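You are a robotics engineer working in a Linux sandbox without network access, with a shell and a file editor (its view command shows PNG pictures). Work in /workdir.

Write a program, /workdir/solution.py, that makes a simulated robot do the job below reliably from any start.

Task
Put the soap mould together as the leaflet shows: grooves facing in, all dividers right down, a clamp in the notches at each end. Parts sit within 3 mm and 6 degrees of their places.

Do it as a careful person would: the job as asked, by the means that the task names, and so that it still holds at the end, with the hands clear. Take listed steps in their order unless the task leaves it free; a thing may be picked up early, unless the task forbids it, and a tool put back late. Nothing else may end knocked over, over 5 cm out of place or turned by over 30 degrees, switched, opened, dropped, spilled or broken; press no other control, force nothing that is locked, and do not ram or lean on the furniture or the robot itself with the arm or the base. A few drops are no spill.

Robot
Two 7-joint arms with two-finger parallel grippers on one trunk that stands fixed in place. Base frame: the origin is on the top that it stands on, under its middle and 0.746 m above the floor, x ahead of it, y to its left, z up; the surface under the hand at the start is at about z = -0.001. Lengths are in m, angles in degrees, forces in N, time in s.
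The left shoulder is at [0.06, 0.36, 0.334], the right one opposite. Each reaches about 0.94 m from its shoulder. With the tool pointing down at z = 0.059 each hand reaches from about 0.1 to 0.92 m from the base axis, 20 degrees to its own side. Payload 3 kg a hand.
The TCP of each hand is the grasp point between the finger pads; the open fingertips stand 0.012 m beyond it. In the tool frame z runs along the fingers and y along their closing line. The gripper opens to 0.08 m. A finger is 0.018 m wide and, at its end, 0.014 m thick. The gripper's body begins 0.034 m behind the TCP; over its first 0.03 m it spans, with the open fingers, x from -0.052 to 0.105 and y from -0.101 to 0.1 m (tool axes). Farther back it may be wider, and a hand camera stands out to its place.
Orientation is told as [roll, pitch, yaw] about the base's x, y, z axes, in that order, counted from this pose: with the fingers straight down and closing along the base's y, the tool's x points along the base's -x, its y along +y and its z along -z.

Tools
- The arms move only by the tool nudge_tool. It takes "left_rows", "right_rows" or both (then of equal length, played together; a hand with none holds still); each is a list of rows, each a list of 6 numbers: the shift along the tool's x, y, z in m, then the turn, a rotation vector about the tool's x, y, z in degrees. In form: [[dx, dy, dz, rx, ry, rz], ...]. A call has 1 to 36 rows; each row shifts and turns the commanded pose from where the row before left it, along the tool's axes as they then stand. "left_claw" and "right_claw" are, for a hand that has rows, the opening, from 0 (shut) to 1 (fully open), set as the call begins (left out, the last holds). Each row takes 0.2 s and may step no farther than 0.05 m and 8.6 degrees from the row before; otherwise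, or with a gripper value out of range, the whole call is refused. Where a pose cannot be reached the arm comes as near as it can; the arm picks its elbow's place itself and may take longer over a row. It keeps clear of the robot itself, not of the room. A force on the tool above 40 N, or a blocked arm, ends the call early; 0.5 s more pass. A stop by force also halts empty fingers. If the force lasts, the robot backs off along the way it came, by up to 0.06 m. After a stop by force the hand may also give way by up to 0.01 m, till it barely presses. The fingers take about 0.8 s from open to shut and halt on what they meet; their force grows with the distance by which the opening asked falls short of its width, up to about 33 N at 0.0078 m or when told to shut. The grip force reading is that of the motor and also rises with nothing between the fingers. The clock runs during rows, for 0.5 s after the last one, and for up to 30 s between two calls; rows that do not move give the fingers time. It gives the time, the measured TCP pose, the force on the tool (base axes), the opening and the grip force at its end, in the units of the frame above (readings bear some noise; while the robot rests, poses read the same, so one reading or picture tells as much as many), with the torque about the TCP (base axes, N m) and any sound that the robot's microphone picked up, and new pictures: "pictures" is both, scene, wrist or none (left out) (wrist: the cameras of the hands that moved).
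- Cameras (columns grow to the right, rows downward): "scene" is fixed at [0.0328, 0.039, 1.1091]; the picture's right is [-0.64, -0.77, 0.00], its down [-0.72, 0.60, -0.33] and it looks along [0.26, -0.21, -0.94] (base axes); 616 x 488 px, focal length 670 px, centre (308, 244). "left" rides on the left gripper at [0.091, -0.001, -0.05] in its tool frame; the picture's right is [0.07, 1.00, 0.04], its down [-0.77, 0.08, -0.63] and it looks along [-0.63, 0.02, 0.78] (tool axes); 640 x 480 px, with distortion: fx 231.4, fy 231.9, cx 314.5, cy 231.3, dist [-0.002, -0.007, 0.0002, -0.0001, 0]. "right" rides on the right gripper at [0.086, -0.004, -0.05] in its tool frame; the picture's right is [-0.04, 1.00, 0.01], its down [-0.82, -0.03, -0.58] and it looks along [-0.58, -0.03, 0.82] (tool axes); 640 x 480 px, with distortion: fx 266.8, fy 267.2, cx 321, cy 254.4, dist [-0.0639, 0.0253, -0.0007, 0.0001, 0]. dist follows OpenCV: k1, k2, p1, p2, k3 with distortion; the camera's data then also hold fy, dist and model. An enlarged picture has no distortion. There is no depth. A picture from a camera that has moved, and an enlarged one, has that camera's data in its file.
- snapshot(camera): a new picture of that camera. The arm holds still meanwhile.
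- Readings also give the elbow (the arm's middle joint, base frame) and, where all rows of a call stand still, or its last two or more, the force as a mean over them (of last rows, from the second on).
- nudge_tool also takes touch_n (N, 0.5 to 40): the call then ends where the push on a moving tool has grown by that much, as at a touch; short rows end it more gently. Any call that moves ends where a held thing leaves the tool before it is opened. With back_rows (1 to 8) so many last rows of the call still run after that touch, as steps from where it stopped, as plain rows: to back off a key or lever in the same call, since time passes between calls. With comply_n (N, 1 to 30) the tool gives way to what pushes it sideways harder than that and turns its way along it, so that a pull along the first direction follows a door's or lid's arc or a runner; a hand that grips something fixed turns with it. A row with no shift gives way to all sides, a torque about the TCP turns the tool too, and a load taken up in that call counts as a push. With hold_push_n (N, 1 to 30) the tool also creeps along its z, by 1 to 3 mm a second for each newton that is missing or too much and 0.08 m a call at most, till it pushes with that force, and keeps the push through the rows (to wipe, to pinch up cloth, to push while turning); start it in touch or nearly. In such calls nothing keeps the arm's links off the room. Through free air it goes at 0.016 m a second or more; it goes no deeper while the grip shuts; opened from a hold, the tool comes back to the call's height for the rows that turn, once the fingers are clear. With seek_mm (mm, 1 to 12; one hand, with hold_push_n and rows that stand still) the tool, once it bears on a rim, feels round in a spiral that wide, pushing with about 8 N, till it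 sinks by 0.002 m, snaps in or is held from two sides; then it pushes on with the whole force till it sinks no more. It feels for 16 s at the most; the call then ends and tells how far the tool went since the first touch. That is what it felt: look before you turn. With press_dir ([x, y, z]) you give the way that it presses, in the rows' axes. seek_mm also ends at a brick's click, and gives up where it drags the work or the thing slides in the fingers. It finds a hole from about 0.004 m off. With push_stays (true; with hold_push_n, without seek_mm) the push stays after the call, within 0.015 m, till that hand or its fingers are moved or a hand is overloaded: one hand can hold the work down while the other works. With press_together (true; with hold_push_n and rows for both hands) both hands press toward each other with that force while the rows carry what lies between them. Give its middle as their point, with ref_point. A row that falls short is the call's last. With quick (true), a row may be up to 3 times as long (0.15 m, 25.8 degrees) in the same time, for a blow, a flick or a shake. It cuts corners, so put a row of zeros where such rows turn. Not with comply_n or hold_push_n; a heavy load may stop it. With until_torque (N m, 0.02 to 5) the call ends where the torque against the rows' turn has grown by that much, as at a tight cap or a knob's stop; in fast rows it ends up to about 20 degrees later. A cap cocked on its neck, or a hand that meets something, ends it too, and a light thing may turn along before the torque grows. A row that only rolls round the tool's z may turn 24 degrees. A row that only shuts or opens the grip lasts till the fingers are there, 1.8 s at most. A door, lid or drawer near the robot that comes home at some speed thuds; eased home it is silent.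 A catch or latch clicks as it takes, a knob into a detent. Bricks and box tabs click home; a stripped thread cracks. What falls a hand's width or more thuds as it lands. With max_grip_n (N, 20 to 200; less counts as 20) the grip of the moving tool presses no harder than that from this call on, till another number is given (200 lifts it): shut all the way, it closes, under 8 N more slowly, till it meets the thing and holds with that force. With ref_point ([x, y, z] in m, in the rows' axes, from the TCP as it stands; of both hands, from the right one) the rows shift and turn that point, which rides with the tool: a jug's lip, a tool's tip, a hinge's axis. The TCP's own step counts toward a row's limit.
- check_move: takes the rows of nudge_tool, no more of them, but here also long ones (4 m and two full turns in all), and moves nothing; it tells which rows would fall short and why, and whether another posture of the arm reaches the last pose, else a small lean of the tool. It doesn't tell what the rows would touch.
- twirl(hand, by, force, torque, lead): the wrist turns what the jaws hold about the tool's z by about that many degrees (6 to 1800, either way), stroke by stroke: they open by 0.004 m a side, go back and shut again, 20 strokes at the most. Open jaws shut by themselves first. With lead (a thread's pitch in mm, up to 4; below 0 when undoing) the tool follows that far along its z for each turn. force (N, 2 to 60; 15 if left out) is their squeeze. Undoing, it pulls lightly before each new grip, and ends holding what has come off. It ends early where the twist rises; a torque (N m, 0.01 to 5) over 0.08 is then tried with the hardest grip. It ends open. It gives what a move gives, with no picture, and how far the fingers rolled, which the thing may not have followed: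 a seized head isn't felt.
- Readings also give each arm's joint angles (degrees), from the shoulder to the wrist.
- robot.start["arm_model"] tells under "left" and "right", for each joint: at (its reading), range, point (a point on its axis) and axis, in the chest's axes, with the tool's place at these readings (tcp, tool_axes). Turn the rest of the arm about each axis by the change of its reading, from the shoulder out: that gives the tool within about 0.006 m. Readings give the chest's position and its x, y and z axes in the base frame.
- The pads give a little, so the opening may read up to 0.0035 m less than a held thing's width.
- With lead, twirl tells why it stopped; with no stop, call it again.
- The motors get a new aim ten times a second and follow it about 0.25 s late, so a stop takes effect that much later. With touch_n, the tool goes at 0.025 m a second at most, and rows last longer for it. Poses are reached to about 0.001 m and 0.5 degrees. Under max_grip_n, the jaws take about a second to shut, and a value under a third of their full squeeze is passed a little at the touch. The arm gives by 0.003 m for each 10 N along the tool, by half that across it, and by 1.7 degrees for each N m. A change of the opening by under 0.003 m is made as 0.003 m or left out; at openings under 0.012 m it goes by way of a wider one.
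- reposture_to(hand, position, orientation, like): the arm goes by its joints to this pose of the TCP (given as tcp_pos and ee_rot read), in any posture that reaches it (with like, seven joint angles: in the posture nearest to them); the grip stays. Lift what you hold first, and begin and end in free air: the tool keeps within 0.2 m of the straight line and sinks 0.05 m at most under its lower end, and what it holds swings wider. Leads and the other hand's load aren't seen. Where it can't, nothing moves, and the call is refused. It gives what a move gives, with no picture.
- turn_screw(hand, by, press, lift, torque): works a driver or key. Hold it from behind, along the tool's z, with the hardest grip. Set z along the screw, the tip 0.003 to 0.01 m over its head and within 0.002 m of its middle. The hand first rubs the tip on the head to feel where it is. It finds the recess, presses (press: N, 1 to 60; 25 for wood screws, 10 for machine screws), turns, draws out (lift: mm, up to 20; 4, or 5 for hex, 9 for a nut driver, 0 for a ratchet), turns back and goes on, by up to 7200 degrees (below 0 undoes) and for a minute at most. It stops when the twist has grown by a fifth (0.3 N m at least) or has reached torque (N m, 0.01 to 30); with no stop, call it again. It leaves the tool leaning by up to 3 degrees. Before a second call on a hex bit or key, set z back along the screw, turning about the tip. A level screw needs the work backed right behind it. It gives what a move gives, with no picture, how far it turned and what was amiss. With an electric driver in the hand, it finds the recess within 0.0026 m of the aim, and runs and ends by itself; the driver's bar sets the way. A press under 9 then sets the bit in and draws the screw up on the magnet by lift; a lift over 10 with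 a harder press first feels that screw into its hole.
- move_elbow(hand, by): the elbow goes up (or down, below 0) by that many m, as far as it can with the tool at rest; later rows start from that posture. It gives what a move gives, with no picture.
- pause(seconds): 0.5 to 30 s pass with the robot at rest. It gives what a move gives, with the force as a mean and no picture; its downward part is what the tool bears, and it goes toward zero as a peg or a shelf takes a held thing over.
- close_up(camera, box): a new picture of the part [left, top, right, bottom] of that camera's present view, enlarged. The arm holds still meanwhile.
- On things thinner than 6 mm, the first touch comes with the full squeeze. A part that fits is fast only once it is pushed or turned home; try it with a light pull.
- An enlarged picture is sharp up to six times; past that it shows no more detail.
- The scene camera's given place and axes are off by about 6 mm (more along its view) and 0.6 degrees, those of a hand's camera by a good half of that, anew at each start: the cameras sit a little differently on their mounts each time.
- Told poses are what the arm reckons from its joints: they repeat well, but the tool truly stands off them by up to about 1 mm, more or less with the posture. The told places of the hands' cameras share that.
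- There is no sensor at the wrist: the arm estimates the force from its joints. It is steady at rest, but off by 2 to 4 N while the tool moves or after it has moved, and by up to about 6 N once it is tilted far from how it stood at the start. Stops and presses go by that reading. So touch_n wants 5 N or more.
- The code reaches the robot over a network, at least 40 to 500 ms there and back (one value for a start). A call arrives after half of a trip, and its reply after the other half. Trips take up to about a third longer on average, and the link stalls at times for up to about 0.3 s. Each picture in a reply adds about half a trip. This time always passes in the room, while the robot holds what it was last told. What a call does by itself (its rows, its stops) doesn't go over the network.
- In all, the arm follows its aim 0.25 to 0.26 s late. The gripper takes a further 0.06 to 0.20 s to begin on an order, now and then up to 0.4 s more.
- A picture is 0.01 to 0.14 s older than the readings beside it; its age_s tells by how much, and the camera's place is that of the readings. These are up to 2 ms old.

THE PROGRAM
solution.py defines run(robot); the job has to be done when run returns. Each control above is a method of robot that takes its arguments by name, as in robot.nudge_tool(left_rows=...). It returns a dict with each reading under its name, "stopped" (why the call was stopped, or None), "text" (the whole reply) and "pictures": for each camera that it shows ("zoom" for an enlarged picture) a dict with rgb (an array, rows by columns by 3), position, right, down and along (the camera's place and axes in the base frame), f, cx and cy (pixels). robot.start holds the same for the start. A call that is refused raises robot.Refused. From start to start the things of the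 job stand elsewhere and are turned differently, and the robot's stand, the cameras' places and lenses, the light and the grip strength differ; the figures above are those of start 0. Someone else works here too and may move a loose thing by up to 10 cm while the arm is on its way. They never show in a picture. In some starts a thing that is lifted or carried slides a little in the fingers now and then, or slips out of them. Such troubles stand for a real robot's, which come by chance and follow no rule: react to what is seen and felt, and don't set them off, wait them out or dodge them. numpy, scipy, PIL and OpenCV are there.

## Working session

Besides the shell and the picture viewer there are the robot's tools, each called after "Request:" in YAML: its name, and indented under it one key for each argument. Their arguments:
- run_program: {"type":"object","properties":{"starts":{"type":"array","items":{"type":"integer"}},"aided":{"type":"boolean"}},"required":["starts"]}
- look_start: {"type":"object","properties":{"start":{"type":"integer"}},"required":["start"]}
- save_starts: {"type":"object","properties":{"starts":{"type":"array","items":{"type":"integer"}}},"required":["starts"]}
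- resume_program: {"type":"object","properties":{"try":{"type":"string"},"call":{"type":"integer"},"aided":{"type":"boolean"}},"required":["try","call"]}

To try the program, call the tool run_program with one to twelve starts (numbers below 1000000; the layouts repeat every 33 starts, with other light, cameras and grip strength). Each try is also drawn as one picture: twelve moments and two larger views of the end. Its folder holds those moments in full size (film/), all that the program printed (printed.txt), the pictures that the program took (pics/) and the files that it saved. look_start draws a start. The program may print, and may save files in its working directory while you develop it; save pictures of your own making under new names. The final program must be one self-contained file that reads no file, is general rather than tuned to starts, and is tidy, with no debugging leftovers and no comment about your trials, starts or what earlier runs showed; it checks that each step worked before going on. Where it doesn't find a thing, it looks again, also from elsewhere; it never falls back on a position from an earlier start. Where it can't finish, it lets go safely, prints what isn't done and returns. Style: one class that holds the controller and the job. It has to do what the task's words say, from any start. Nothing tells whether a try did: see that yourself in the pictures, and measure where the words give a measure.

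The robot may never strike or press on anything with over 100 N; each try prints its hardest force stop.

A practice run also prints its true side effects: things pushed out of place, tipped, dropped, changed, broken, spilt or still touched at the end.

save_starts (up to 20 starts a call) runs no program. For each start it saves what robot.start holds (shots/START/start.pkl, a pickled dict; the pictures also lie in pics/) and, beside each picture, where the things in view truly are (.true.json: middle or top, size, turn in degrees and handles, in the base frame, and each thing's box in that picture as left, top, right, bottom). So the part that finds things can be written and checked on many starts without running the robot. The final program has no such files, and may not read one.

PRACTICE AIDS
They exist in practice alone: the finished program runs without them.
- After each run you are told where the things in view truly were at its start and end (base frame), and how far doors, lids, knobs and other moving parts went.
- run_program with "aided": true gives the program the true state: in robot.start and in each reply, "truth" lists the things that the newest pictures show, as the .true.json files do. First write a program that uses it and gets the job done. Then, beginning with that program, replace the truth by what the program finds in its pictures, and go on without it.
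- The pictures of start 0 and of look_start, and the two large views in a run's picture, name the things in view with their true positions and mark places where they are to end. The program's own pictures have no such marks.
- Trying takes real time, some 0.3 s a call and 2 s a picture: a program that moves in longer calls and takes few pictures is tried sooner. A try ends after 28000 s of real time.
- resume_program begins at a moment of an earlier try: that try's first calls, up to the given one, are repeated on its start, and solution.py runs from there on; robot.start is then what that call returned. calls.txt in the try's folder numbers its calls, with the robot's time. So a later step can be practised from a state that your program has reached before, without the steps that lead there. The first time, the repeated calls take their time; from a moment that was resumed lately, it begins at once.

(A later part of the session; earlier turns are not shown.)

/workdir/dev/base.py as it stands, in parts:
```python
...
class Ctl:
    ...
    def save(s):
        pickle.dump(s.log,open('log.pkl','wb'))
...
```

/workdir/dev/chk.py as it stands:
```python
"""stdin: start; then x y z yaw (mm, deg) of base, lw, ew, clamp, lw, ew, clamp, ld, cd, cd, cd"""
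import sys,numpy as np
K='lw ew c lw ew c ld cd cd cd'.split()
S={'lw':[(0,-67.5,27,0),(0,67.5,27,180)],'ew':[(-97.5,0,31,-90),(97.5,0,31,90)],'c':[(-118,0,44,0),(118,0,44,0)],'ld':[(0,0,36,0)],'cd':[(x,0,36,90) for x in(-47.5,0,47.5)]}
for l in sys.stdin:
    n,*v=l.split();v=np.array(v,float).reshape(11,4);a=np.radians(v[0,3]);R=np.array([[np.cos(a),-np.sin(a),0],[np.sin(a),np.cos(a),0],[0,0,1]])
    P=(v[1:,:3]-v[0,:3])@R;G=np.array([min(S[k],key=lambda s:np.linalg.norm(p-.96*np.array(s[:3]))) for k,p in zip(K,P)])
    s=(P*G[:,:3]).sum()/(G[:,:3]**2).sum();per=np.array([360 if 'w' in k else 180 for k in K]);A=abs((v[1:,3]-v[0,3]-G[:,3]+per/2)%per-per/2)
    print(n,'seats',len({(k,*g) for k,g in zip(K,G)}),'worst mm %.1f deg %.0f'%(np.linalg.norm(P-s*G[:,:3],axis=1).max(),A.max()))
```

Request:
run_program:
  starts: [1019,1020,1021,1022]

```text
start 1019: the program ran to its end; ended at 718 s after 555 calls; force stops 0; side effects: none; picture: runs/043_start1019/film.png
truly, at the start (base frame, m): soap mould base middle [0.322, 0.05, 0.012], turned -85.0 degrees; long wall middle [0.305, 0.341, 0.027], turned 95.0 degrees; end wall middle [0.325, -0.114, 0.023], turned 1.0 degrees; mould clamp middle [0.333, -0.336, 0.016], turned -87.0 degrees; long wall middle [0.257, 0.337, 0.027], turned -85.0 degrees; end wall middle [0.32, -0.175, 0.023], turned -175.0 degrees; mould clamp middle [0.292, -0.432, 0.011], turned -17.0 degrees; cross divider middle [0.323, -0.211, 0.028], turned 5.0 degrees; cross divider middle [0.326, -0.245, 0.028], turned 5.0 degrees; cross divider middle [0.328, -0.28, 0.028], turned 5.0 degrees; mould leaflet middle [0.561, 0.063, 0.125], turned -85.0 degrees; carboy pump middle [0.964, 0.036, 0.254], slid to -0.0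 (shut 0.0, open 0.03); lantern button middle [0.898, -0.446, 0.157], slid to -0.0 (shut 0.0, open 0.005); rechargeable lantern middle [0.951, -0.434, 0.225], turned -77.0 degrees
truly, at the end (base frame, m): soap mould base middle [0.322, 0.05, 0.012], turned -85.0 degrees; long wall middle [0.257, 0.044, 0.038], turned -85.0 degrees; end wall middle [0.313, 0.144, 0.042], turned -175.0 degrees; mould clamp middle [0.333, -0.063, 0.055], turned -85.0 degrees; long wall middle [0.387, 0.056, 0.038], turned 96.0 degrees; end wall middle [0.331, -0.043, 0.042], turned 5.0 degrees; mould clamp middle [0.311, 0.163, 0.055], turned 95.0 degrees; long divider middle [0.322, 0.05, 0.047], turned -85.0 degrees; cross divider middle [0.318, 0.096, 0.047], turned 5.0 degrees; cross divider middle [0.322, 0.051, 0.047], turned 5.0 degrees; cross divider middle [0.327, 0.005, 0.047], turned 5.0 degrees
truly, parts that move: carboy pump slides from 0 (shut) to 30 (open) mm: -0 at the start, -0 to -0 on the way, -0 at the end; lantern button slides from 0 (shut) to 5 (open) mm: -0 at the start, -0 to -0 on the way, -0 at the end
The mould is put together.

start 1020: the program ran to its end; ended at 1958 s after 993 calls; force stops 0; side effects: none; picture: runs/043_start1020/film.png
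truly, at the start (base frame, m): soap mould base middle [0.305, 0.041, 0.011], turned -83.0 degrees; long wall middle [0.287, 0.35, 0.026], turned 104.0 degrees; end wall middle [0.3, -0.124, 0.022], turned 6.0 degrees; mould clamp middle [0.322, -0.321, 0.015], turned 85.0 degrees; long wall middle [0.231, 0.341, 0.026], turned -84.0 degrees; end wall middle [0.304, -0.162, 0.022], turned -174.0 degrees; mould clamp middle [0.339, -0.419, 0.01], turned -168.0 degrees; long divider middle [0.327, 0.332, 0.026], turned -79.0 degrees; cross divider middle [0.307, -0.197, 0.026], turned 6.0 degrees; cross divider middle [0.311, -0.231, 0.026], turned 6.0 degrees; cross divider middle [0.314, -0.265, 0.026], turned 6.0 degrees; mould leaflet middle [0.54, 0.078, 0.124], turned -84.0 degrees; carboy pump middle [0.927, 0.083, 0.253], slid to -0.0 (shut 0.0, open 0.03); rechargeable lantern middle [0.928, -0.473, 0.22], turned -48.0 degrees
truly, at the end (base frame, m): soap mould base middle [0.304, 0.046, 0.011], turned -83.0 degrees; long wall middle [0.24, 0.039, 0.037], turned -83.0 degrees; end wall middle [0.316, -0.046, 0.041], turned 7.0 degrees; mould clamp middle [0.321, -0.316, 0.015], turned 85.0 degrees; long wall middle [0.368, 0.054, 0.037], turned 97.0 degrees; end wall middle [0.305, -0.133, 0.018], turned 177.0 degrees; mould clamp middle [0.339, -0.416, 0.01], turned -168.0 degrees; long divider middle [0.326, 0.337, 0.026], turned -79.0 degrees; cross divider middle [0.306, -0.191, 0.026], turned 6.0 degrees; cross divider middle [0.31, -0.225, 0.026], turned 6.0 degrees; cross divider middle [0.314, -0.259, 0.026], turned 6.0 degrees
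truly, parts that move: carboy pump slides from 0 (shut) to 30 (open) mm: -0 at the start, -0 to -0 on the way, -0 at the end
Mishap: the end wall has slipped out of the fingers
Mishap: no hand can take a end wall
Mishap: no hand can take a end wall
Mishap: no hand can take a end wall
Mishap: no hand can take a end wall
Mishap: no hand can take a end wall
Mishap: no hand can take a end wall
Mishap: no hand can take a end wall
Mishap: no hand can take a end wall
Mishap: no hand can take a end wall
Mishap: no hand can take a end wall
Mishap: no hand can take a end wall
Mishap: no hand can take a end wall
Mishap: no hand can take a end wall
Mishap: no hand can take a end wall
Mishap: no hand can take a end wall
Mishap: no hand can take a end wall
Mishap: no hand can take a end wall
Mishap: no hand can take a end wall
Mishap: no hand can take a end wall
Mishap: no hand can take a end wall
Mishap: no hand can take a end wall
Mishap: no hand can take a end wall
Mishap: no hand can take a end wall
Mishap: no hand can take a end wall
Not done: end wall, long divider, cross divider, clamp

start 1021: the program ran to its end; ended at 662 s after 562 calls; force stops 0; side effects: none; picture: runs/043_start1021/film.png
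truly, at the start (base frame, m): soap mould base middle [0.289, 0.075, 0.012], turned -162.0 degrees; long wall middle [0.303, 0.365, 0.028], turned 94.0 degrees; end wall middle [0.307, -0.118, 0.024], turned 4.0 degrees; mould clamp middle [0.325, -0.305, 0.017], turned 94.0 degrees; long wall middle [0.254, 0.361, 0.028], turned -86.0 degrees; end wall middle [0.309, -0.157, 0.024], turned -176.0 degrees; mould clamp middle [0.341, -0.374, 0.012], turned -50.0 degrees; long divider middle [0.359, 0.359, 0.029], turned -86.0 degrees; cross divider middle [0.312, -0.193, 0.029], turned 4.0 degrees; cross divider middle [0.314, -0.228, 0.029], turned 4.0 degrees; cross divider middle [0.317, -0.263, 0.029], turned 4.0 degrees; mould leaflet middle [0.555, 0.08, 0.125], turned -86.0 degrees; carboy pump middle [0.942, 0.053, 0.255], slid to -0.0 (shut 0.0, open 0.03); mould parts board middle [0.324, 0.064, 0.004], turned -86.0 degrees
truly, at the end (base frame, m): soap mould base middle [0.289, 0.075, 0.012], turned -162.0 degrees; long wall middle [0.268, 0.137, 0.038], turned -162.0 degrees; end wall middle [0.378, 0.105, 0.043], turned 109.0 degrees; mould clamp middle [0.397, 0.111, 0.056], turned -161.0 degrees; long wall middle [0.309, 0.013, 0.039], turned 18.0 degrees; end wall middle [0.198, 0.045, 0.041], turned -71.0 degrees; mould clamp middle [0.179, 0.039, 0.054], turned -161.0 degrees; long divider middle [0.289, 0.075, 0.047], turned 18.0 degrees; cross divider middle [0.332, 0.09, 0.048], turned -71.0 degrees; cross divider middle [0.245, 0.061, 0.047], turned -71.0 degrees; cross divider middle [0.288, 0.075, 0.047], turned -71.0 degrees
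truly, parts that move: carboy pump slides from 0 (shut) to 30 (open) mm: -0 at the start, -0 to -0 on the way, -0 at the end
The mould is put together.

start 1022: the program ran to its end; ended at 627 s after 551 calls; force stops 0; side effects: none; picture: runs/043_start1022/film.png
truly, at the start (base frame, m): soap mould base middle [0.331, -0.058, 0.013], turned -91.0 degrees; long wall middle [0.298, 0.248, 0.028], turned 99.0 degrees; end wall middle [0.342, -0.23, 0.024], turned 9.0 degrees; mould clamp middle [0.352, -0.409, 0.017], turned -79.0 degrees; long wall middle [0.25, 0.241, 0.028], turned -81.0 degrees; end wall middle [0.348, -0.268, 0.024], turned -171.0 degrees; mould clamp middle [0.381, -0.511, 0.012], turned -40.0 degrees; long divider middle [0.353, 0.247, 0.029], turned -81.0 degrees; cross divider middle [0.353, -0.304, 0.029], turned 9.0 degrees; cross divider middle [0.359, -0.338, 0.029], turned 9.0 degrees; cross divider middle [0.364, -0.373, 0.029], turned 9.0 degrees; mould leaflet middle [0.572, -0.013, 0.126], turned -81.0 degrees; mould parts board middle [0.343, -0.048, 0.004], turned -81.0 degrees
truly, at the end (base frame, m): soap mould base middle [0.331, -0.058, 0.013], turned -91.0 degrees; long wall middle [0.396, -0.059, 0.039], turned 89.0 degrees; end wall middle [0.329, -0.152, 0.043], turned -1.0 degrees; mould clamp middle [0.33, -0.172, 0.056], turned -91.0 degrees; long wall middle [0.266, -0.056, 0.039], turned -91.0 degrees; end wall middle [0.333, 0.036, 0.043], turned 179.0 degrees; mould clamp middle [0.334, 0.057, 0.056], turned -91.0 degrees; long divider middle [0.331, -0.058, 0.048], turned -91.0 degrees; cross divider middle [0.33, -0.104, 0.048], turned -1.0 degrees; cross divider middle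 [0.332, -0.012, 0.048], turned -1.0 degrees; cross divider middle [0.331, -0.057, 0.048], turned -1.0 degrees
The mould is put together.
```

```bash
cd /workdir && python dev/chk.py <<'E'
1019 322 50 12 -85 257 44 38 -85 313 144 42 -175 333 -63 55 -85 387 56 38 96 331 -43 42 5 311 163 55 95 322 50 47 -85 318 96 47 5 322 51 47 5 327 5 47 5
1021 289 75 12 -162 268 137 38 -162 378 105 43 109 397 111 56 -161 309 13 39 18 198 45 41 -71 179 39 54 -161 289 75 47 18 332 90 48 -71 245 61 47 -71 288 75 47 -71
1022 331 -58 13 -91 396 -59 39 89 329 -152 43 -1 330 -172 56 -91 266 -56 39 -91 333 36 43 179 334 57 56 -91 331 -58 48 -91 330 -104 48 -1 332 -12 48 -1 331 -57 48 -1
E
cd runs/043_start1020; awk '$1>170 && $1<300 {printf "%s:%s:%s ", $1,int($2),substr($4,1,1)} END{print ""}' calls.txt; ls pics | grep png | awk -F_ '$1>=180 && $1<=330 {printf "%s ", $1}'
```

```text
1019 seats 10 worst mm 1.3 deg 1
1021 seats 10 worst mm 1.7 deg 1
1022 seats 10 worst mm 1.3 deg 0
171:318:c 172:320:n 173:320:c 174:320:c 175:321:c 176:322:c 177:323:n 178:325:n 179:326:n 180:328:n 181:328:c 182:329:c 183:329:c 184:330:c 185:334:r 186:337:r 187:338:r 188:341:r 189:343:r 190:343:c 191:346:n 192:348:n 193:349:n 194:351:n 195:353:n 196:355:r 197:359:r 198:361:r 199:364:r 200:366:n 201:366:c 202:367:c 203:367:c 204:368:c 205:371:n 206:371:c 207:371:c 208:372:c 209:373:c 210:377:n 211:378:c 212:378:c 213:379:c 214:379:c 215:384:n 216:384:c 217:385:c 218:385:c 219:386:c 220:388:n 221:389:n 222:391:n 223:392:n 224:393:c 225:394:c 226:394:c 227:395:c 228:398:r 229:401:r 230:403:r 231:410:r 232:410:c 233:412:n 234:414:n 235:416:n 236:418:n 237:420:n 238:421:r 239:422:n 240:423:n 241:425:n 242:428:r 243:428:c 244:432:r 245:433:c 246:436:r 247:438:r 248:439:c 249:444:r 250:444:c 251:446:r 252:447:c 253:451:r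 254:451:c 255:456:r 256:456:c 257:460:r 258:460:c 259:464:r 260:467:r 261:469:r 262:469:c 263:471:r 264:472:c 265:476:r 266:481:r 267:481:c 268:484:r 269:486:r 270:486:c 271:488:n 272:489:n 273:492:r 274:494:r 275:497:r 276:499:r 277:500:c 278:501:r 279:505:r 280:505:c 281:509:r 282:509:c 283:512:r 284:512:c 285:515:r 286:515:c 287:518:r 288:521:r 289:521:c 290:525:r 291:525:c 292:528:r 293:532:r 294:535:r 295:535:c 296:537:r 297:538:c 298:540:r 299:540:c 
188 189 190 191 193 194 195 196 199 200 201 202 204 205 206 207 212 213 214 215 222 234 235 236 237 239 240 241 243 245 246 247 248 250 251 252 253 259 260 261 262 267 279 281 285 287 289 291 293 295 300 302 305 308 316 319 321 323 326 329 
```

View /workdir/runs/043_start1020/film.png

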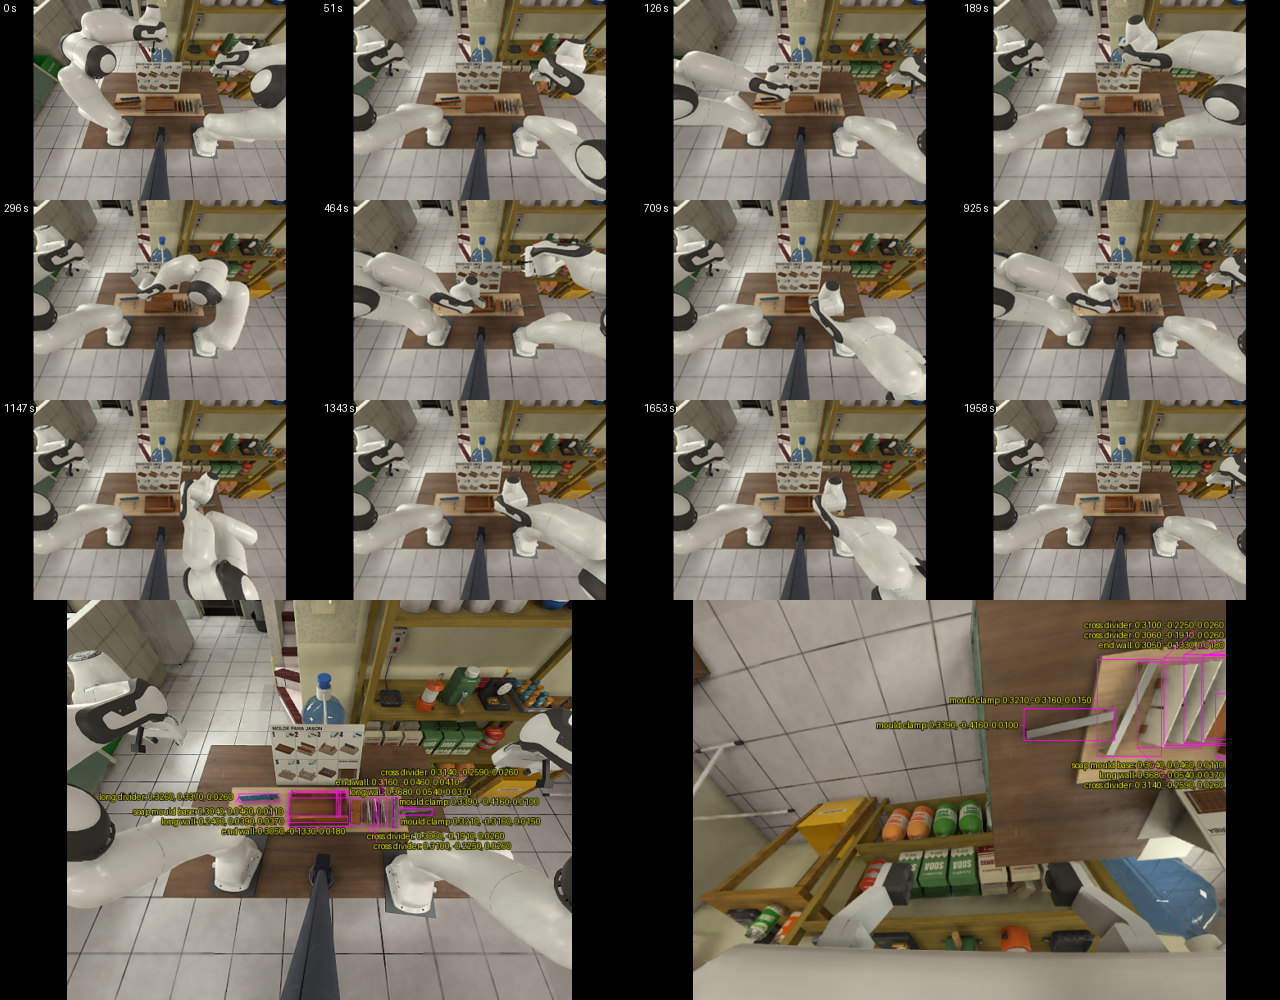

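```bash
cd /workdir && cat > dev/sheet.py <<'E'
import sys
from PIL import Image, ImageDraw
run,names=sys.argv[1],sys.argv[2:]
W,H=420,315
sheet=Image.new('RGB',(W*3,H*((len(names)+2)//3)))
for i,n in enumerate(names):
    im=Image.open(f'/workdir/runs/{run}/pics/{int(n):03d}_zoom.png').convert('RGB');im.thumbnail((W,H))
    ImageDraw.Draw(im).text((3,3),str(n),fill=(255,255,0))
    sheet.paste(im,((i%3)*W,(i//3)*H))
sheet.save('/tmp/sheet.png')
E
python dev/sheet.py 043_start1020 267 316 319 321 323 326; cat src/h_job.py | sed -n 60,200p; cat src/x_dbg.py; cat dev/res.py
```

```text
                self.glide(hand, rest=1, opening=FULL_OPENING)
        if self.leads and not any(self.held.values()):
            self.review(self.leads[-1] * (1, 1, 0) + grid((-0.13, 0.13), (-0.13, 0.13), [0.03]))
        self.leads = []
        self.review(self.corners(self.base))
        if not self.mould_fits():
            self.review(self.base.local[:3, 3] + grid((-0.2, 0.2), (-0.2, 0.2), [0]))
        if not self.mould_fits():
            self.search()
        if not self.mould_fits():
            raise RuntimeError("the mould is not to be found")

    def search(self):
        """Looks over the whole table again."""
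        pictures = []
        for hand in HANDS:
            if not self.held[hand]:
                pictures += self.sweep(hand, self.random.uniform(-0.04, 0.06))
        self.update(pictures)

    def proud(self, kind, presses):
        """The parts of a kind that stand high in their seats and have had fewer than so many presses."""
        return [part for part in self.seated(kind) if part.high.mean() >= HIGH and part.presses < presses]

    def undone(self, presses=MOST_PRESSES):
        """The kinds of part, in the leaflet's order, that aren't all right down in their seats."""
        return [kind for kind in COUNT if len(self.seated(kind)) < COUNT[kind] or self.proud(kind, presses)]

    def advance(self, kind):
        """Does the next thing needed for a step of the leaflet."""
        holder = next((hand for hand in HANDS if self.held[hand]), None)
        seats = self.free_seats(kind)
        proud = self.proud(kind, MOST_PRESSES)
        loose = [thing for thing in self.things if thing.kind == kind and not thing.seat]
        if holder and self.held[holder].kind != kind:
            self.put_back(holder)
        elif holder:
            self.deliver(holder, seats)
        elif proud:
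            proud[0].presses += 1
            self.press(proud[0])
            self.review(self.corners(self.base))
        elif loose:
            self.fetch([part for part in loose if self.on_base(part)] or loose, seats)
        else:
            self.search()
            if self.missing()[kind] == len(seats):
                raise RuntimeError(f"no {kind} is to be found")

    def deliver(self, hand, seats):
        """Puts the held part in; where that is hard or keeps failing, passes it on, or sets it down to grip it anew."""
        part = self.held[hand]
        part.attempts += 1
        plan = part.attempts <= 3 and self.plan_seat(hand, part, inv(part.local), seats)
        if part.attempts <= 5 and self.hand_over(hand, seats, plan.cost if plan else np.inf):
            return
        if not plan:
            self.put_back(hand)
            raise RuntimeError(f"the {part.kind} can't be brought to its place as it was held")
        self.insert(hand, plan)

    def on_base(self, part):
        spots = carry(where(part), grid(np.linspace(-1, 1, 9), [0], (-1, 1)) * self.shapes[part.kind].half)
        return (abs(carry(inv(where(self.base)), spots)) < self.shapes["base"].half)[:, :2].all(1).any()

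    def put_back(self, hand):
        """Sets the held part down where it was taken from."""
        part = self.held[hand]
        spot = part.home[:3, 3] * (1, 1, 0) + (0, 0, self.table + self.shapes[part.kind].half[2])
        for place in [part.home] + [pose(*spot, yaw=heading(part.home) + yaw) for yaw in (0, 180)]:
            tool = place @ inv(part.local)
            reach = tool[2, 2] < -0.5 and self.reach(hand, tool, 0.1)
            if reach and self.try_travel(hand, reach.high):
                break
        self.glide(hand, pose(z=self.table - self.corners(part)[:, 2].min()) @ self.told(hand), step=0.004, touch_n=7)
        self.leads.append(where(part)[:3, 3])
        self.let_go(hand)

    def assemble(self):
        """Works through the leaflet until a last look shows it all done."""
        while self.undone():
            while self.undone():
                self.steps += 1
                if self.steps > MOST_STEPS:
                    return
                self.advance(self.undone()[0])
            self.review(self.corners(self.base))

    def work(self):
        for _ in range(MOST_MISHAPS):
            try:
                if self.seats:
                    self.recover()
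                else:
                    self.survey()
                    self.lay_out_seats()
                self.assemble()
                break
            except (RuntimeError, np.linalg.LinAlgError, self.robot.Refused) as mishap:
                print("Mishap:", mishap)
                dbg('   ', dtime())  #DBG
                for each in self.at_work:
                    each.failures += 1
        for hand in HANDS:
            try:
                if self.held[hand]:
                    self.put_back(hand)
                self.rise(hand, 0.18)
                self.retire(hand)
            except (RuntimeError, self.robot.Refused) as mishap:
                print("Mishap:", mishap)
        for t in self.things: dbg(t.kind, t.seat and dfmt(inv(t.way) @ t.local), end='; ')  #DBG
        left = self.undone(np.inf)
        print("Not done: " + ", ".join(left) if left else "The mould is put together.")


def run(robot):
    MouldAssembler(robot).work()


import time, pickle, traceback
T0=time.time(); DS=Record(n=0,truth={},calls=0,save=True,miss=np.eye(4),span='')
MOST_MISHAPS=8
import builtins
DS.file=None;DS.recent=[]
def dbg(*a,**k): builtins.print(*a,**k,file=DS.file,flush=True)
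print=dbg
def dcheck():
    T={}
    for L in DS.recent[-6:]:
        for t in L: T[t['name'],tuple(np.round(t['centre'],2))]=t
    b=[t for t in T.values() if t['name']=='soap mould base'][-1];m=DS.m
    R=where(m.base)[:3,:3];B=pose(*b['centre'],yaw=b['yaw']);B=min((B,B@pose(yaw=180)),key=lambda X:gap(X,where(m.base))[1])
    B[:3,:3]=R;out=[]
    for s in m.seats:
        W=B@s.ways[0];N={'clamp':'mould clamp'}.get(s.kind,s.kind);c=[t for t in T.values() if t['name']==N]
        if not c: out.append((99,99));continue
        t=min(c,key=lambda t:norm(t['centre']-W[:3,3]));a=t['yaw']+90*(s.kind=='clamp')-np.degrees(np.arctan2(W[1,0],W[0,0]));P=360/len(s.ways)
        out.append((norm(t['centre']-W[:3,3])*1e3,max(t['tilt'],abs((a+P/2)%P-P/2))))
    out=np.array(out);return f"{'OK' if (out<[2.5,4]).all() else 'BAD '+str(out.round().tolist())} {out.max(0).round(1)}"
def dtime(): return f'real {time.time()-T0:.0f} cpu {time.process_time():.0f} call {DS.calls}'
def dfmt(T):
    v=untwist(T); return '['+' '.join(f'{x:.1f}' for x in v[:3]*1e3)+' | '+' '.join(f'{x:.1f}' for x in np.degrees(v[3:]))+']'
def dtruth(m,t):
    N={'base':'soap mould base','clamp':'mould clamp','leaflet':'mould leaflet'}.get(t.kind,t.kind)
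    c=[x for x in DS.truth.values() if x['name']==N]
    if not c: return dfmt(where(t))
    x=min(c,key=lambda x:norm(x['centre']-where(t)[:3,3]))
    P=pose(*x['centre'],yaw=x['yaw']+90*(t.kind=='clamp'),roll=180*(x['tilt']>170))
    if t.kind=='leaflet': P=P@pose(0,-0.02,0.002,roll=-30)
    return 'err'+dfmt(inv(P)@where(t))
def dsave(m,tag,pictures):
    DS.n+=1
    if not DS.save: return DS.n
    P=[Record(**{k:(cv2.imencode('.jpg',v,[cv2.IMWRITE_JPEG_QUALITY,96,cv2.IMWRITE_JPEG_SAMPLING_FACTOR,0x111111])[1] if k=='rgb' else v) for k,v in vars(p).items() if k not in('tint','edginess','segments')}) for p in pictures]
    st={k:v for k,v in vars(m).items() if k not in('robot','shapes','reading','lens')}
    st['reading']={k:v for k,v in m.reading.items() if k!='pictures'}
    st['truth']=DS.recent[-len(P):]
    pickle.dump((st,P),open(f'd{DS.n:03d}_{tag}.pkl','wb'))
    return DS.n
class Spy:
    def __init__(s,r): s.r=r; s.start=r.start; s.Refused=r.Refused; s.note(r.start)
    def note(s,x):
        if x.get('truth') and x.get('pictures'): DS.recent.append([t for t in x['truth'] if 'centre' in t and 'yaw' in t])
        for t in x.get('truth') or []:
            if 'centre' in t and 'yaw' in t: DS.truth[t['name'],tuple(t['centre'])]=t
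    def __getattr__(s,n):
        def f(**k):
            DS.calls+=1
            try: x=getattr(s.r,n)(**k)
            except s.r.Refused as e:
                print('!! REFUSED',n,e)
                if n=='reposture_to':
                    m=DS.m;h=k['hand'];row=untwist(inv(m.told(h))@pose(*k['position'],*k['orientation'])@TOOL_DOWN);row[3:]=np.degrees(row[3:])
                    print('   ',h,m.joints(h).round().tolist(),'->',np.round(k['like']).tolist(),'other',m.joints(OTHER[h]).round().tolist(),np.round(k['position'],3),(m.clearance(h,np.linspace(m.joints(h),k['like'],8))[:,1]*1e3).round())
                raise
            s.note(x)
            tx=x['text']
            if n!='close_up' and (x['stopped'] and 'touch_n' not in k or any(w in tx for w in('out of reach','short','sound','thud','left the'))): print('!!',DS.calls,n,x['stopped'],'|',[l[:200] for l in tx.split('\n') if any(w in l for w in('reach','short','ound','thud','left the'))])
            return x
        return f
def run(robot):
    DS.file=open('dbg.txt','w')
    DS.m=MouldAssembler(Spy(robot))
    try: DS.m.work()
    except Exception: print('\n'.join(l for l in traceback.format_exc().split('\n') if 'File' in l or 'Error' in l))
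    print('END',dtime(),dcheck() if DS.recent else '')
"""python dev/res.py PKLGLOB body.py : solution.py = debug build + embedded state + body (defines go(m))"""
import sys,glob,pickle,base64,zlib,subprocess
subprocess.run(['./mk.sh'])
st,P=pickle.load(open(glob.glob(sys.argv[1])[0],'rb'));st.pop('truth',None)
b=base64.b85encode(zlib.compress(pickle.dumps(st))).decode()
open('solution.py','a').write(f'''
import base64,zlib
STATE={b!r}
def truth_of(m,names,h='right'):
    return [(np.round(np.array(x['centre'])*1e3).tolist(),x['yaw'],x['tilt']) for x in m.robot.snapshot(camera=h)['truth'] if x['name'] in names]
def run(robot):
    DS.file=open('dbg.txt','w')
    r=Spy(robot);r.start=dict(robot.start,pictures={{h:r.snapshot(camera=h)['pictures'][h] for h in HANDS}})
    m=DS.m=MouldAssembler(r);st=pickle.loads(zlib.decompress(base64.b85decode(STATE)));st.pop('reading')
    vars(m).update(st);m.set_scale(m.scale)
    for h in HANDS: m.note_tool(h,m.told(h))
    try: go(m)
    except Exception: print(traceback.format_exc()[-1500:])
    print('END',dtime())
'''+open(sys.argv[2]).read())
```

View /tmp/sheet.png

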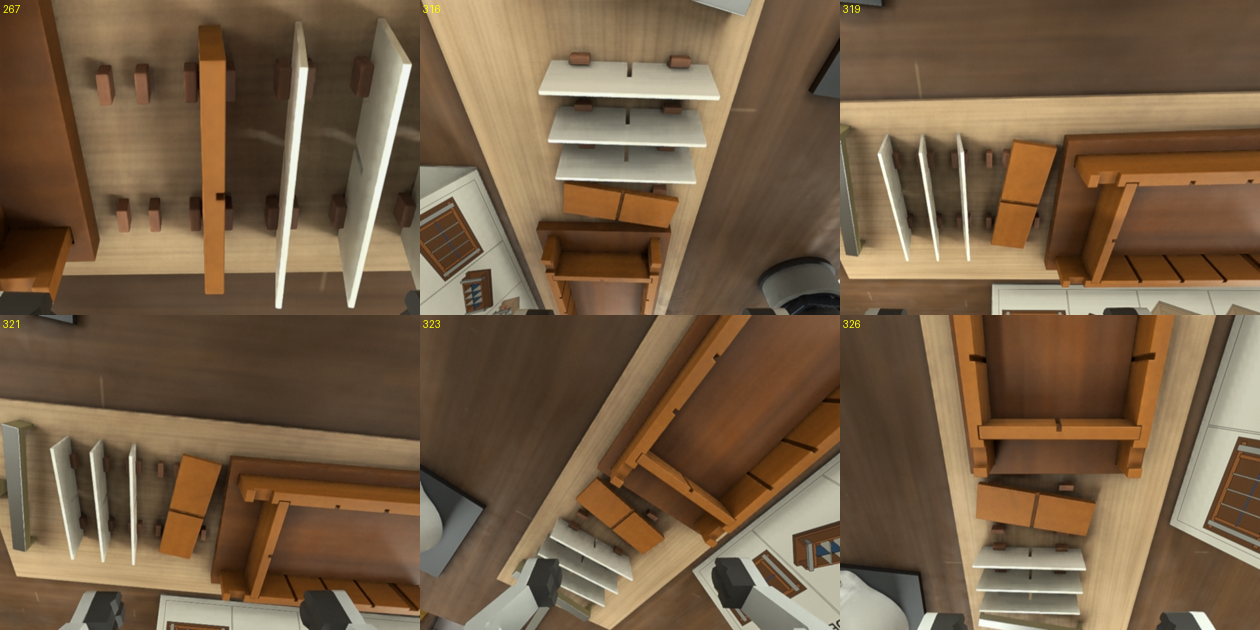

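```bash
cd /workdir && cp solution.py dev/solution_v5.py && cat src/a_head.py
```

```text
"""Assembles the soap mould with two arms.

Every thing is a box with box-shaped cuts.  The hand cameras find the things from 3-D line
segments and track them by fitting their edges.  One hand carries a part while the other
watches from the side, so that the part is lined up with its grooves before it goes down.

A part's x runs along its length, y through its thickness (grooves on +y) and z up.
"""
import itertools
from types import SimpleNamespace as Record

import cv2
import numpy as np
from numpy.linalg import inv, norm
from scipy.ndimage import gaussian_filter1d
from scipy.spatial.transform import Rotation

MM = 0.001
HANDS = ("left", "right")
OTHER = {"left": "right", "right": "left"}
SIDE = {"left": 1, "right": -1}

# The arms.
JOINT_RANGE = np.array([[-164, 164], [-99, 99], [-164, 164], [6, 174], [-164, 164], [-33, 179], [-209, 119]], float)
JOINT_SIGN = {"left": np.array([-1, 1, -1, 1, -1, 1, -1.0]), "right": np.ones(7)}
SHOULDER = {hand: np.array([0.06, 0.36 * SIDE[hand], 0.334]) for hand in HANDS}
UPPER_ARM = np.array([0.0825, 0, 0.316])
FOREARM = np.array([-0.0825, 0, 0.384])
WRIST = np.array([-0.088, 0, 0.207])
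PARKED = np.array([-1, -36, -34, 146, -21, 66, -21.0])
CAMERA_POLE = [((-0.02, 0, 0.05), (0.093, 0.03, 0.057)), ((0, 0, 0.03), (0.055, 0.055, 0.04)),
               ((-0.08, 0, 0.6), (0.102, 0.025, 0.6))]
# The arms keep to the table, which ends this far behind the leaflet.
TABLE_END = 0.19
TOOL_DOWN = np.diag([-1.0, 1, -1, 1])
FULL_OPENING = 0.08
FINGERTIP = 0.012

# The things, in mm before their common scale is measured: size, then (middle, size) of each cut.
THROUGH = 999
BEVEL = 0.5
SLOT_Y, SLOT_DEPTH = 67.5, 8
CROSS_X, END_X, CLAMP_X = 47.5, 97.5, 118
GROOVE_DEPTH, NOTCH_DEPTH, CLAMP_LEG = 4, 6, 16
RIM, SLIT = 42, 26
DESIGN = {
    "base": ((290, 176, 20), [((0, y, 10), (272, 13, 2 * SLOT_DEPTH)) for y in (-SLOT_Y, SLOT_Y)]),
    "long wall": ((270, 12, 50),
                  [((x, 6, 0), (4.2, 2 * GROOVE_DEPTH, THROUGH)) for x in (-CROSS_X, 0, CROSS_X)]
                  + [((x, 6, 0), (11.4, 2 * GROOVE_DEPTH, THROUGH)) for x in (-END_X, END_X)]
                  + [((x, 0, 25), (17.2, THROUGH, 2 * NOTCH_DEPTH)) for x in (-CLAMP_X, CLAMP_X)]),
    "end wall": ((130, 10, 42), [((0, 5, 0), (4.2, 2 * GROOVE_DEPTH, THROUGH))]),
    "long divider": ((192, 3, 52), [((x, 0, 26), (4.2, THROUGH, 53)) for x in (-CROSS_X, 0, CROSS_X)]),
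    "cross divider": ((130, 3, 52), [((0, 0, -26), (4.2, THROUGH, 53))]),
    "clamp": ((158, 16, 28), [((0, 0, -14), (148, THROUGH, 2 * CLAMP_LEG))]),
    "leaflet": ((420, 4, 297), []),
}
COUNT = {"long wall": 2, "end wall": 2, "long divider": 1, "cross divider": 3, "clamp": 2}
# The board that the job stands on, and the pairs of pegs on it: their height (m) and place (in half lengths of a part).
BOARD_THICKNESS, PEG_HEIGHT, PEG_X = 0.011, 0.011, 0.6
RACKED = ("long wall", "end wall", "long divider", "cross divider")
# Where along its length a part may be gripped.
GRIP_X = {"long wall": (0, 25, 50, 72), "end wall": (0, 20, 38), "long divider": (0, 24, 48, 68),
          "cross divider": (20, 30, 42), "clamp": (0, 22, 42, 56)}
# As a part goes in: how far its first end leads, and how far that end keeps from its wall at first.
ENTRY = {"long wall": (6, 0.5), "end wall": (6, 1.5), "long divider": (6, 1.5),
         "cross divider": (3, 0), "clamp": (12, -1.5)}
# A part that stands this high (m) in its seat is not yet right down.
HIGH = 0.0016
# What passing a part to the other hand adds to the cost of a plan.
PASS_COST = 8
MOST_STEPS, MOST_MISHAPS, MOST_PRESSES = 120, 25, 3
# The range of (red - blue) / (red + blue) of each thing.
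TINT = {"base": (0.05, 1), "long wall": (0.18, 1), "end wall": (0.18, 1), "long divider": (-1, -0.08),
        "cross divider": (-0.15, 0.3), "clamp": (-0.2, 0.3), "leaflet": (-1, 1)}


def turn(axis, angle):
    """Rotation matrices about a coordinate axis, by angles in radians."""
    angle = np.asarray(angle, float)
    matrix = np.zeros(angle.shape + (3, 3))
    i, j = (axis + 1) % 3, (axis + 2) % 3
    matrix[..., axis, axis] = 1
    matrix[..., i, i] = matrix[..., j, j] = np.cos(angle)
    matrix[..., j, i] = np.sin(angle)
    matrix[..., i, j] = -np.sin(angle)
    return matrix


def frame(position, axes=np.eye(3)):
    position = np.asarray(position, float)
    matrix = np.zeros(position.shape[:-1] + (4, 4))
    matrix[..., :3, :3], matrix[..., :3, 3], matrix[..., 3, 3] = axes, position, 1
    return matrix


def pose(x=0.0, y=0.0, z=0.0, roll=0.0, pitch=0.0, yaw=0.0):
    return frame((x, y, z), Rotation.from_euler("xyz", (roll, pitch, yaw), degrees=True).as_matrix())


def twist(vector):
    return frame(vector[:3], Rotation.from_rotvec(vector[3:]).as_matrix())


def untwist(matrix):
    return np.r_[matrix[:3, 3], Rotation.from_matrix(matrix[:3, :3]).as_rotvec()]


def gap(a, b):
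    """Distance and angle (degrees) between two poses."""
    step = untwist(inv(a) @ b)
    return norm(step[:3]), np.degrees(norm(step[3:]))


def heading(place):
    return np.degrees(np.arctan2(place[1, 0], place[0, 0]))


def skew(angle):
    """How far an angle is from the nearest quarter turn."""
    return (angle + 45) % 90 - 45


def carry(matrix, points):
    """Points moved by one pose, or by each of several."""
    shift = matrix[:3, 3] if matrix.ndim == 2 else matrix[..., None, :3, 3]
    return np.asarray(points, float) @ np.swapaxes(matrix[..., :3, :3], -1, -2) + shift


def unit(vectors):
    return vectors / (norm(vectors, axis=-1, keepdims=True) + 1e-12)


def grid(*values):
    return np.array(list(itertools.product(*values)), float)


def slack(shift, angle):
    """Standard deviations of a pose, from mm and degrees."""
    return np.r_[np.broadcast_to(shift, 3) * MM, np.radians(np.broadcast_to(angle, 3))]


def box_distance(points, place, half):
    over = np.moveaxis(abs(carry(inv(place), points)) - half, -1, 0).copy()
    return norm(np.maximum(over, 0), axis=0) + np.minimum(over.max(0), 0)


def arm_shape(hand, joints):
    """Tool poses, and centres and radii of balls that cover the arm from its foot to its wrist."""
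    angles = np.radians(np.atleast_2d(joints)) * JOINT_SIGN[hand]
    axes = [turn(2, 0 * angles[:, 0])]
    for i in range(7):
        axes.append(axes[-1] @ turn(2 - i % 2, angles[:, i]))
    shoulder = SHOULDER[hand]
    elbow = shoulder + axes[3] @ UPPER_ARM
    wrist = elbow + axes[4] @ FOREARM
    balls = [(shoulder, 0, -30, 0, -310, 105), (shoulder, 0, 0, 0, -190, 70), (shoulder, 1, 0, -20, -100, 75),
             (shoulder, 1, 0, -65, 0, 68), (shoulder, 1, 0, 65, 0, 68), (shoulder, 2, 0, 20, 100, 72),
             (shoulder, 3, 0, 0, 200, 65), (elbow, 3, 0, 50, 0, 68), (elbow, 3, 0, -50, 0, 68),
             (elbow, 4, -75, 0, 85, 65), (wrist, 5, 0, 0, -210, 62), (wrist, 5, 0, -55, -120, 50),
             (wrist, 5, 0, -75, 0, 62), (wrist, 5, 0, 0, 0, 58), (wrist, 6, -88, 0, -35, 55),
             (wrist, 6, -88, 0, 25, 52)]
    centres = np.stack([origin + axes[i] @ (x, y * SIDE[hand], z) * MM for origin, i, x, y, z, _ in balls], 1)
    return frame(wrist + axes[6] @ WRIST, axes[7]), centres, np.array([ball[-1] for ball in balls]) * MM


def hand_shape(opening, fine=False):
    """Balls (x, y, z, radius) that cover the gripper and its camera, in the tool frame."""
    inner = opening / MM / 2
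    balls = [grid([0], np.linspace(-78, 78, 7), [-61, -85], [29]), grid([0], [-94, 94], [-46], [12]),
             [(0, 0, -130, 48), (-42, -42, -128, 32), (-42, 42, -128, 32), (96, 0, -58, 24), (55, 0, -80, 14)]]
    if fine:
        for z in np.arange(11, -36, -4.0):
            outer = inner + 13 + min(12, 0.3 * (11 - z))
            across = np.linspace(inner + 1, outer, 4)
            balls.append(grid([-8, -4, 0, 4, 8], np.r_[across, -across], [z], [1]))
    else:
        balls += [grid([0], [-inner - 8, inner + 8], [1], [14]), grid([0], [-inner - 13, inner + 13], [-20], [16])]
    return np.vstack(balls) * MM


def solve_arm(hand, tool):
    """All joint angles that put the tool at a pose, the last joint taken in steps."""
    q7 = np.radians(np.arange(*JOINT_RANGE[6], 2.0)) * JOINT_SIGN[hand][6]
    axes6 = tool[:3, :3] @ turn(2, -q7)
    reach = tool[:3, 3] - axes6 @ WRIST - SHOULDER[hand]
    a, b = norm(UPPER_ARM), norm(FOREARM)
    found = []
    with np.errstate(invalid="ignore"):
        q4 = (np.arccos(((reach ** 2).sum(1) - a * a - b * b) / (2 * a * b))
              + np.arctan2(UPPER_ARM[0], UPPER_ARM[2]) - np.arctan2(FOREARM[0], FOREARM[2]))
        reach4 = turn(1, -q4) @ UPPER_ARM + FOREARM
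        reach6 = np.einsum("nji,nj->ni", axes6, reach)
        bend = np.arccos(reach4[:, 2] / np.hypot(reach6[:, 0], reach6[:, 2]))
        for branch in (1, -1):
            q6 = branch * bend - np.arctan2(reach6[:, 0], reach6[:, 2])
            reach5 = np.einsum("nij,nj->ni", turn(1, q6), reach6)
            q5 = np.pi * (reach4[:, 0] < 0) - np.arctan2(reach5[:, 1], reach5[:, 0])
            axes3 = axes6 @ turn(1, -q6) @ turn(2, -q5) @ turn(1, -q4)
            for way in (1, -1):
                q = np.c_[np.arctan2(way * axes3[:, 1, 2], way * axes3[:, 0, 2]), way * np.arccos(axes3[:, 2, 2]),
                          np.arctan2(way * axes3[:, 2, 1], -way * axes3[:, 2, 0]), q4, q5, q6]
                found.append(np.degrees(np.c_[(q + np.pi) % (2 * np.pi) - np.pi, q7]) * JOINT_SIGN[hand])
        joints = np.vstack(found)
        twists = abs(joints[:, ::2].T)
        return joints[(joint_room(joints) > 1.5) & (twists[0] + twists[1] < 185)
                      & (twists[1] < 120) & (twists[2] < 145)]


def adjust_arm(hand, joints, tool):
    """The joint angles near given ones that put the tool at a pose, as a list of one or none."""
    for _ in range(16):
        tools = arm_shape(hand, joints + np.eye(8, 7, -1) * 0.01)[0]
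        miss = untwist(inv(tools[0]) @ tool)
        if norm(miss) < 1e-4:
            return joints[None]
        change = inv(tools[0]) @ tools[1:] / 0.01
        slopes = np.c_[change[:, :3, 3], change[:, (2, 0, 1), (1, 2, 0)]].T
        free = np.ones(7)
        for _ in range(2):
            step = np.linalg.pinv(slopes * free, 1e-3) @ miss
            wish = joints + step / max(1, abs(step).max() / 15)
            allowed = wish.clip(JOINT_RANGE[:, 0] + 1, JOINT_RANGE[:, 1] - 1)
            free = wish == allowed
        joints = allowed
    return np.zeros((0, 7))


def joint_room(joints):
    return np.minimum(joints - JOINT_RANGE[:, 0], JOINT_RANGE[:, 1] - joints).min(-1)


def solid(size, cuts, piece=10):
    """A box less its cuts: the boxes, and its edges in short pieces with the normals of their two faces."""
    half = np.array(size) / 2
    cuts = np.array(cuts, float).reshape(-1, 2, 3)
    low, high = cuts[:, 0] - cuts[:, 1] / 2, cuts[:, 0] + cuts[:, 1] / 2
    planes = [np.unique(np.clip(np.r_[low[:, a], high[:, a], -half[a], half[a]], -half[a], half[a])) for a in range(3)]
    cells = np.stack(np.meshgrid(*[(p[1:] + p[:-1]) / 2 for p in planes], indexing="ij"), -1)[..., None, :]
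    filled = np.pad(~((cells > low) & (cells < high)).all(-1).any(-1), 1)
    pieces, eye = [], np.eye(3)
    for a, b, c in ((0, 1, 2), (1, 2, 0), (2, 0, 1)):
        along = filled.transpose(a, b, c)[1:-1]
        for j, k in itertools.product(range(len(planes[b])), range(len(planes[c]))):
            last = 0
            for around, stretch in itertools.groupby(tuple(x.ravel()) for x in along[:, j:j + 2, k:k + 2]):
                first, last = last, last + len(list(stretch))
                around = np.reshape(around, (2, 2)).astype(int)
                if around.sum() % 2:
                    start, end = planes[a][first] + 0.7, planes[a][last] - 0.7
                    marks = np.linspace(start, end, int(np.ceil((end - start) / piece)) + 1)
                    pieces += [np.r_[eye[a] * (u + v) / 2 + eye[b] * planes[b][j] + eye[c] * planes[c][k],
                                     eye[a] * (v - u) / 2, eye[b] * (around[0].sum() - around[1].sum()),
                                     eye[c] * (around[:, 0].sum() - around[:, 1].sum()), around.sum() == 1]
                               for u, v in zip(marks, marks[1:])]
    pieces = np.array(pieces)
    return Record(half=half * MM, low=np.r_[[-half], low] * MM, high=np.r_[[half], high] * MM,
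                  middle=pieces[:, :3] * MM, arm=pieces[:, 3:6] * MM, face1=pieces[:, 6:9], face2=pieces[:, 9:12],
                  convex=pieces[:, 12] > 0)


def crosses(points, eye, place, low, high):
    """Whether the lines from points to an eye pass through the first box, other than within a later one."""
    back = inv(place)
    start = carry(back, points).T.copy()[:, None]
    way = carry(back, eye)[:, None, None] - start + 1e-12
    a, b = (low.T[..., None] - start) / way, (high.T[..., None] - start) / way
    enter, leave = np.minimum(a, b).max(0, initial=0), np.maximum(a, b).min(0, initial=1)
    return (enter[0] < leave[0]) & ~((enter[1:] <= enter[0] + 1e-9) & (leave[1:] >= leave[0] - 1e-9)).any(0)


def link(local, parent=None, **more):
    """A pose to be estimated, which may ride on another."""
    return Record(key=object(), local=local, parent=parent, **more)


def where(node):
    return node.local if node.parent is None else where(node.parent) @ node.local


def lineage(node):
    return [] if node is None else [node] + lineage(node.parent)


def hang(node, parent, place=None):
    """Lets a node ride on another parent, at its present or a given place."""
    place = where(node) if place is None else place
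    node.local, node.parent = place if parent is None else inv(where(parent)) @ place, parent


def place_all(nodes, poses):
    for node, local in zip(nodes, poses):
        node.local = local


class MouldAssembler:
    """The controller of both arms and the job.  A step that fails raises RuntimeError."""

    def __init__(self, robot):
        self.robot = robot
        self.reading = robot.start
        self.random = np.random.default_rng(0)
        self.lens = {hand: robot.start["pictures"][hand] for hand in HANDS}
        self.told_mount = {hand: inv(self.told(hand)) @ self.camera_of(self.lens[hand]) for hand in HANDS}
        self.mount = {hand: link(self.told_mount[hand], slack=slack(3.5, 0.5)) for hand in HANDS}
        self.tool = {hand: link(self.told(hand), told=self.told(hand), slack=slack(0.5, 0.12)) for hand in HANDS}
        self.held = dict.fromkeys(HANDS)
        self.things = []
        self.base = None
        self.seats = []
        self.leads = []
        self.lost_course = np.zeros(3)
        self.snags = []
        self.rack_heading = 0
        self.at_work = []
        self.steps = 0
        self.table = 0.005
        self.bench = pose(0.55)
        self.set_scale(0.97)

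    def set_scale(self, scale):
        self.scale = scale
        self.shapes = {kind: solid(size, cuts, 25) if kind == "leaflet"
                       else solid(np.array(size) * scale, np.array(cuts) * scale, 10 * scale)
                       for kind, (size, cuts) in DESIGN.items()}
```

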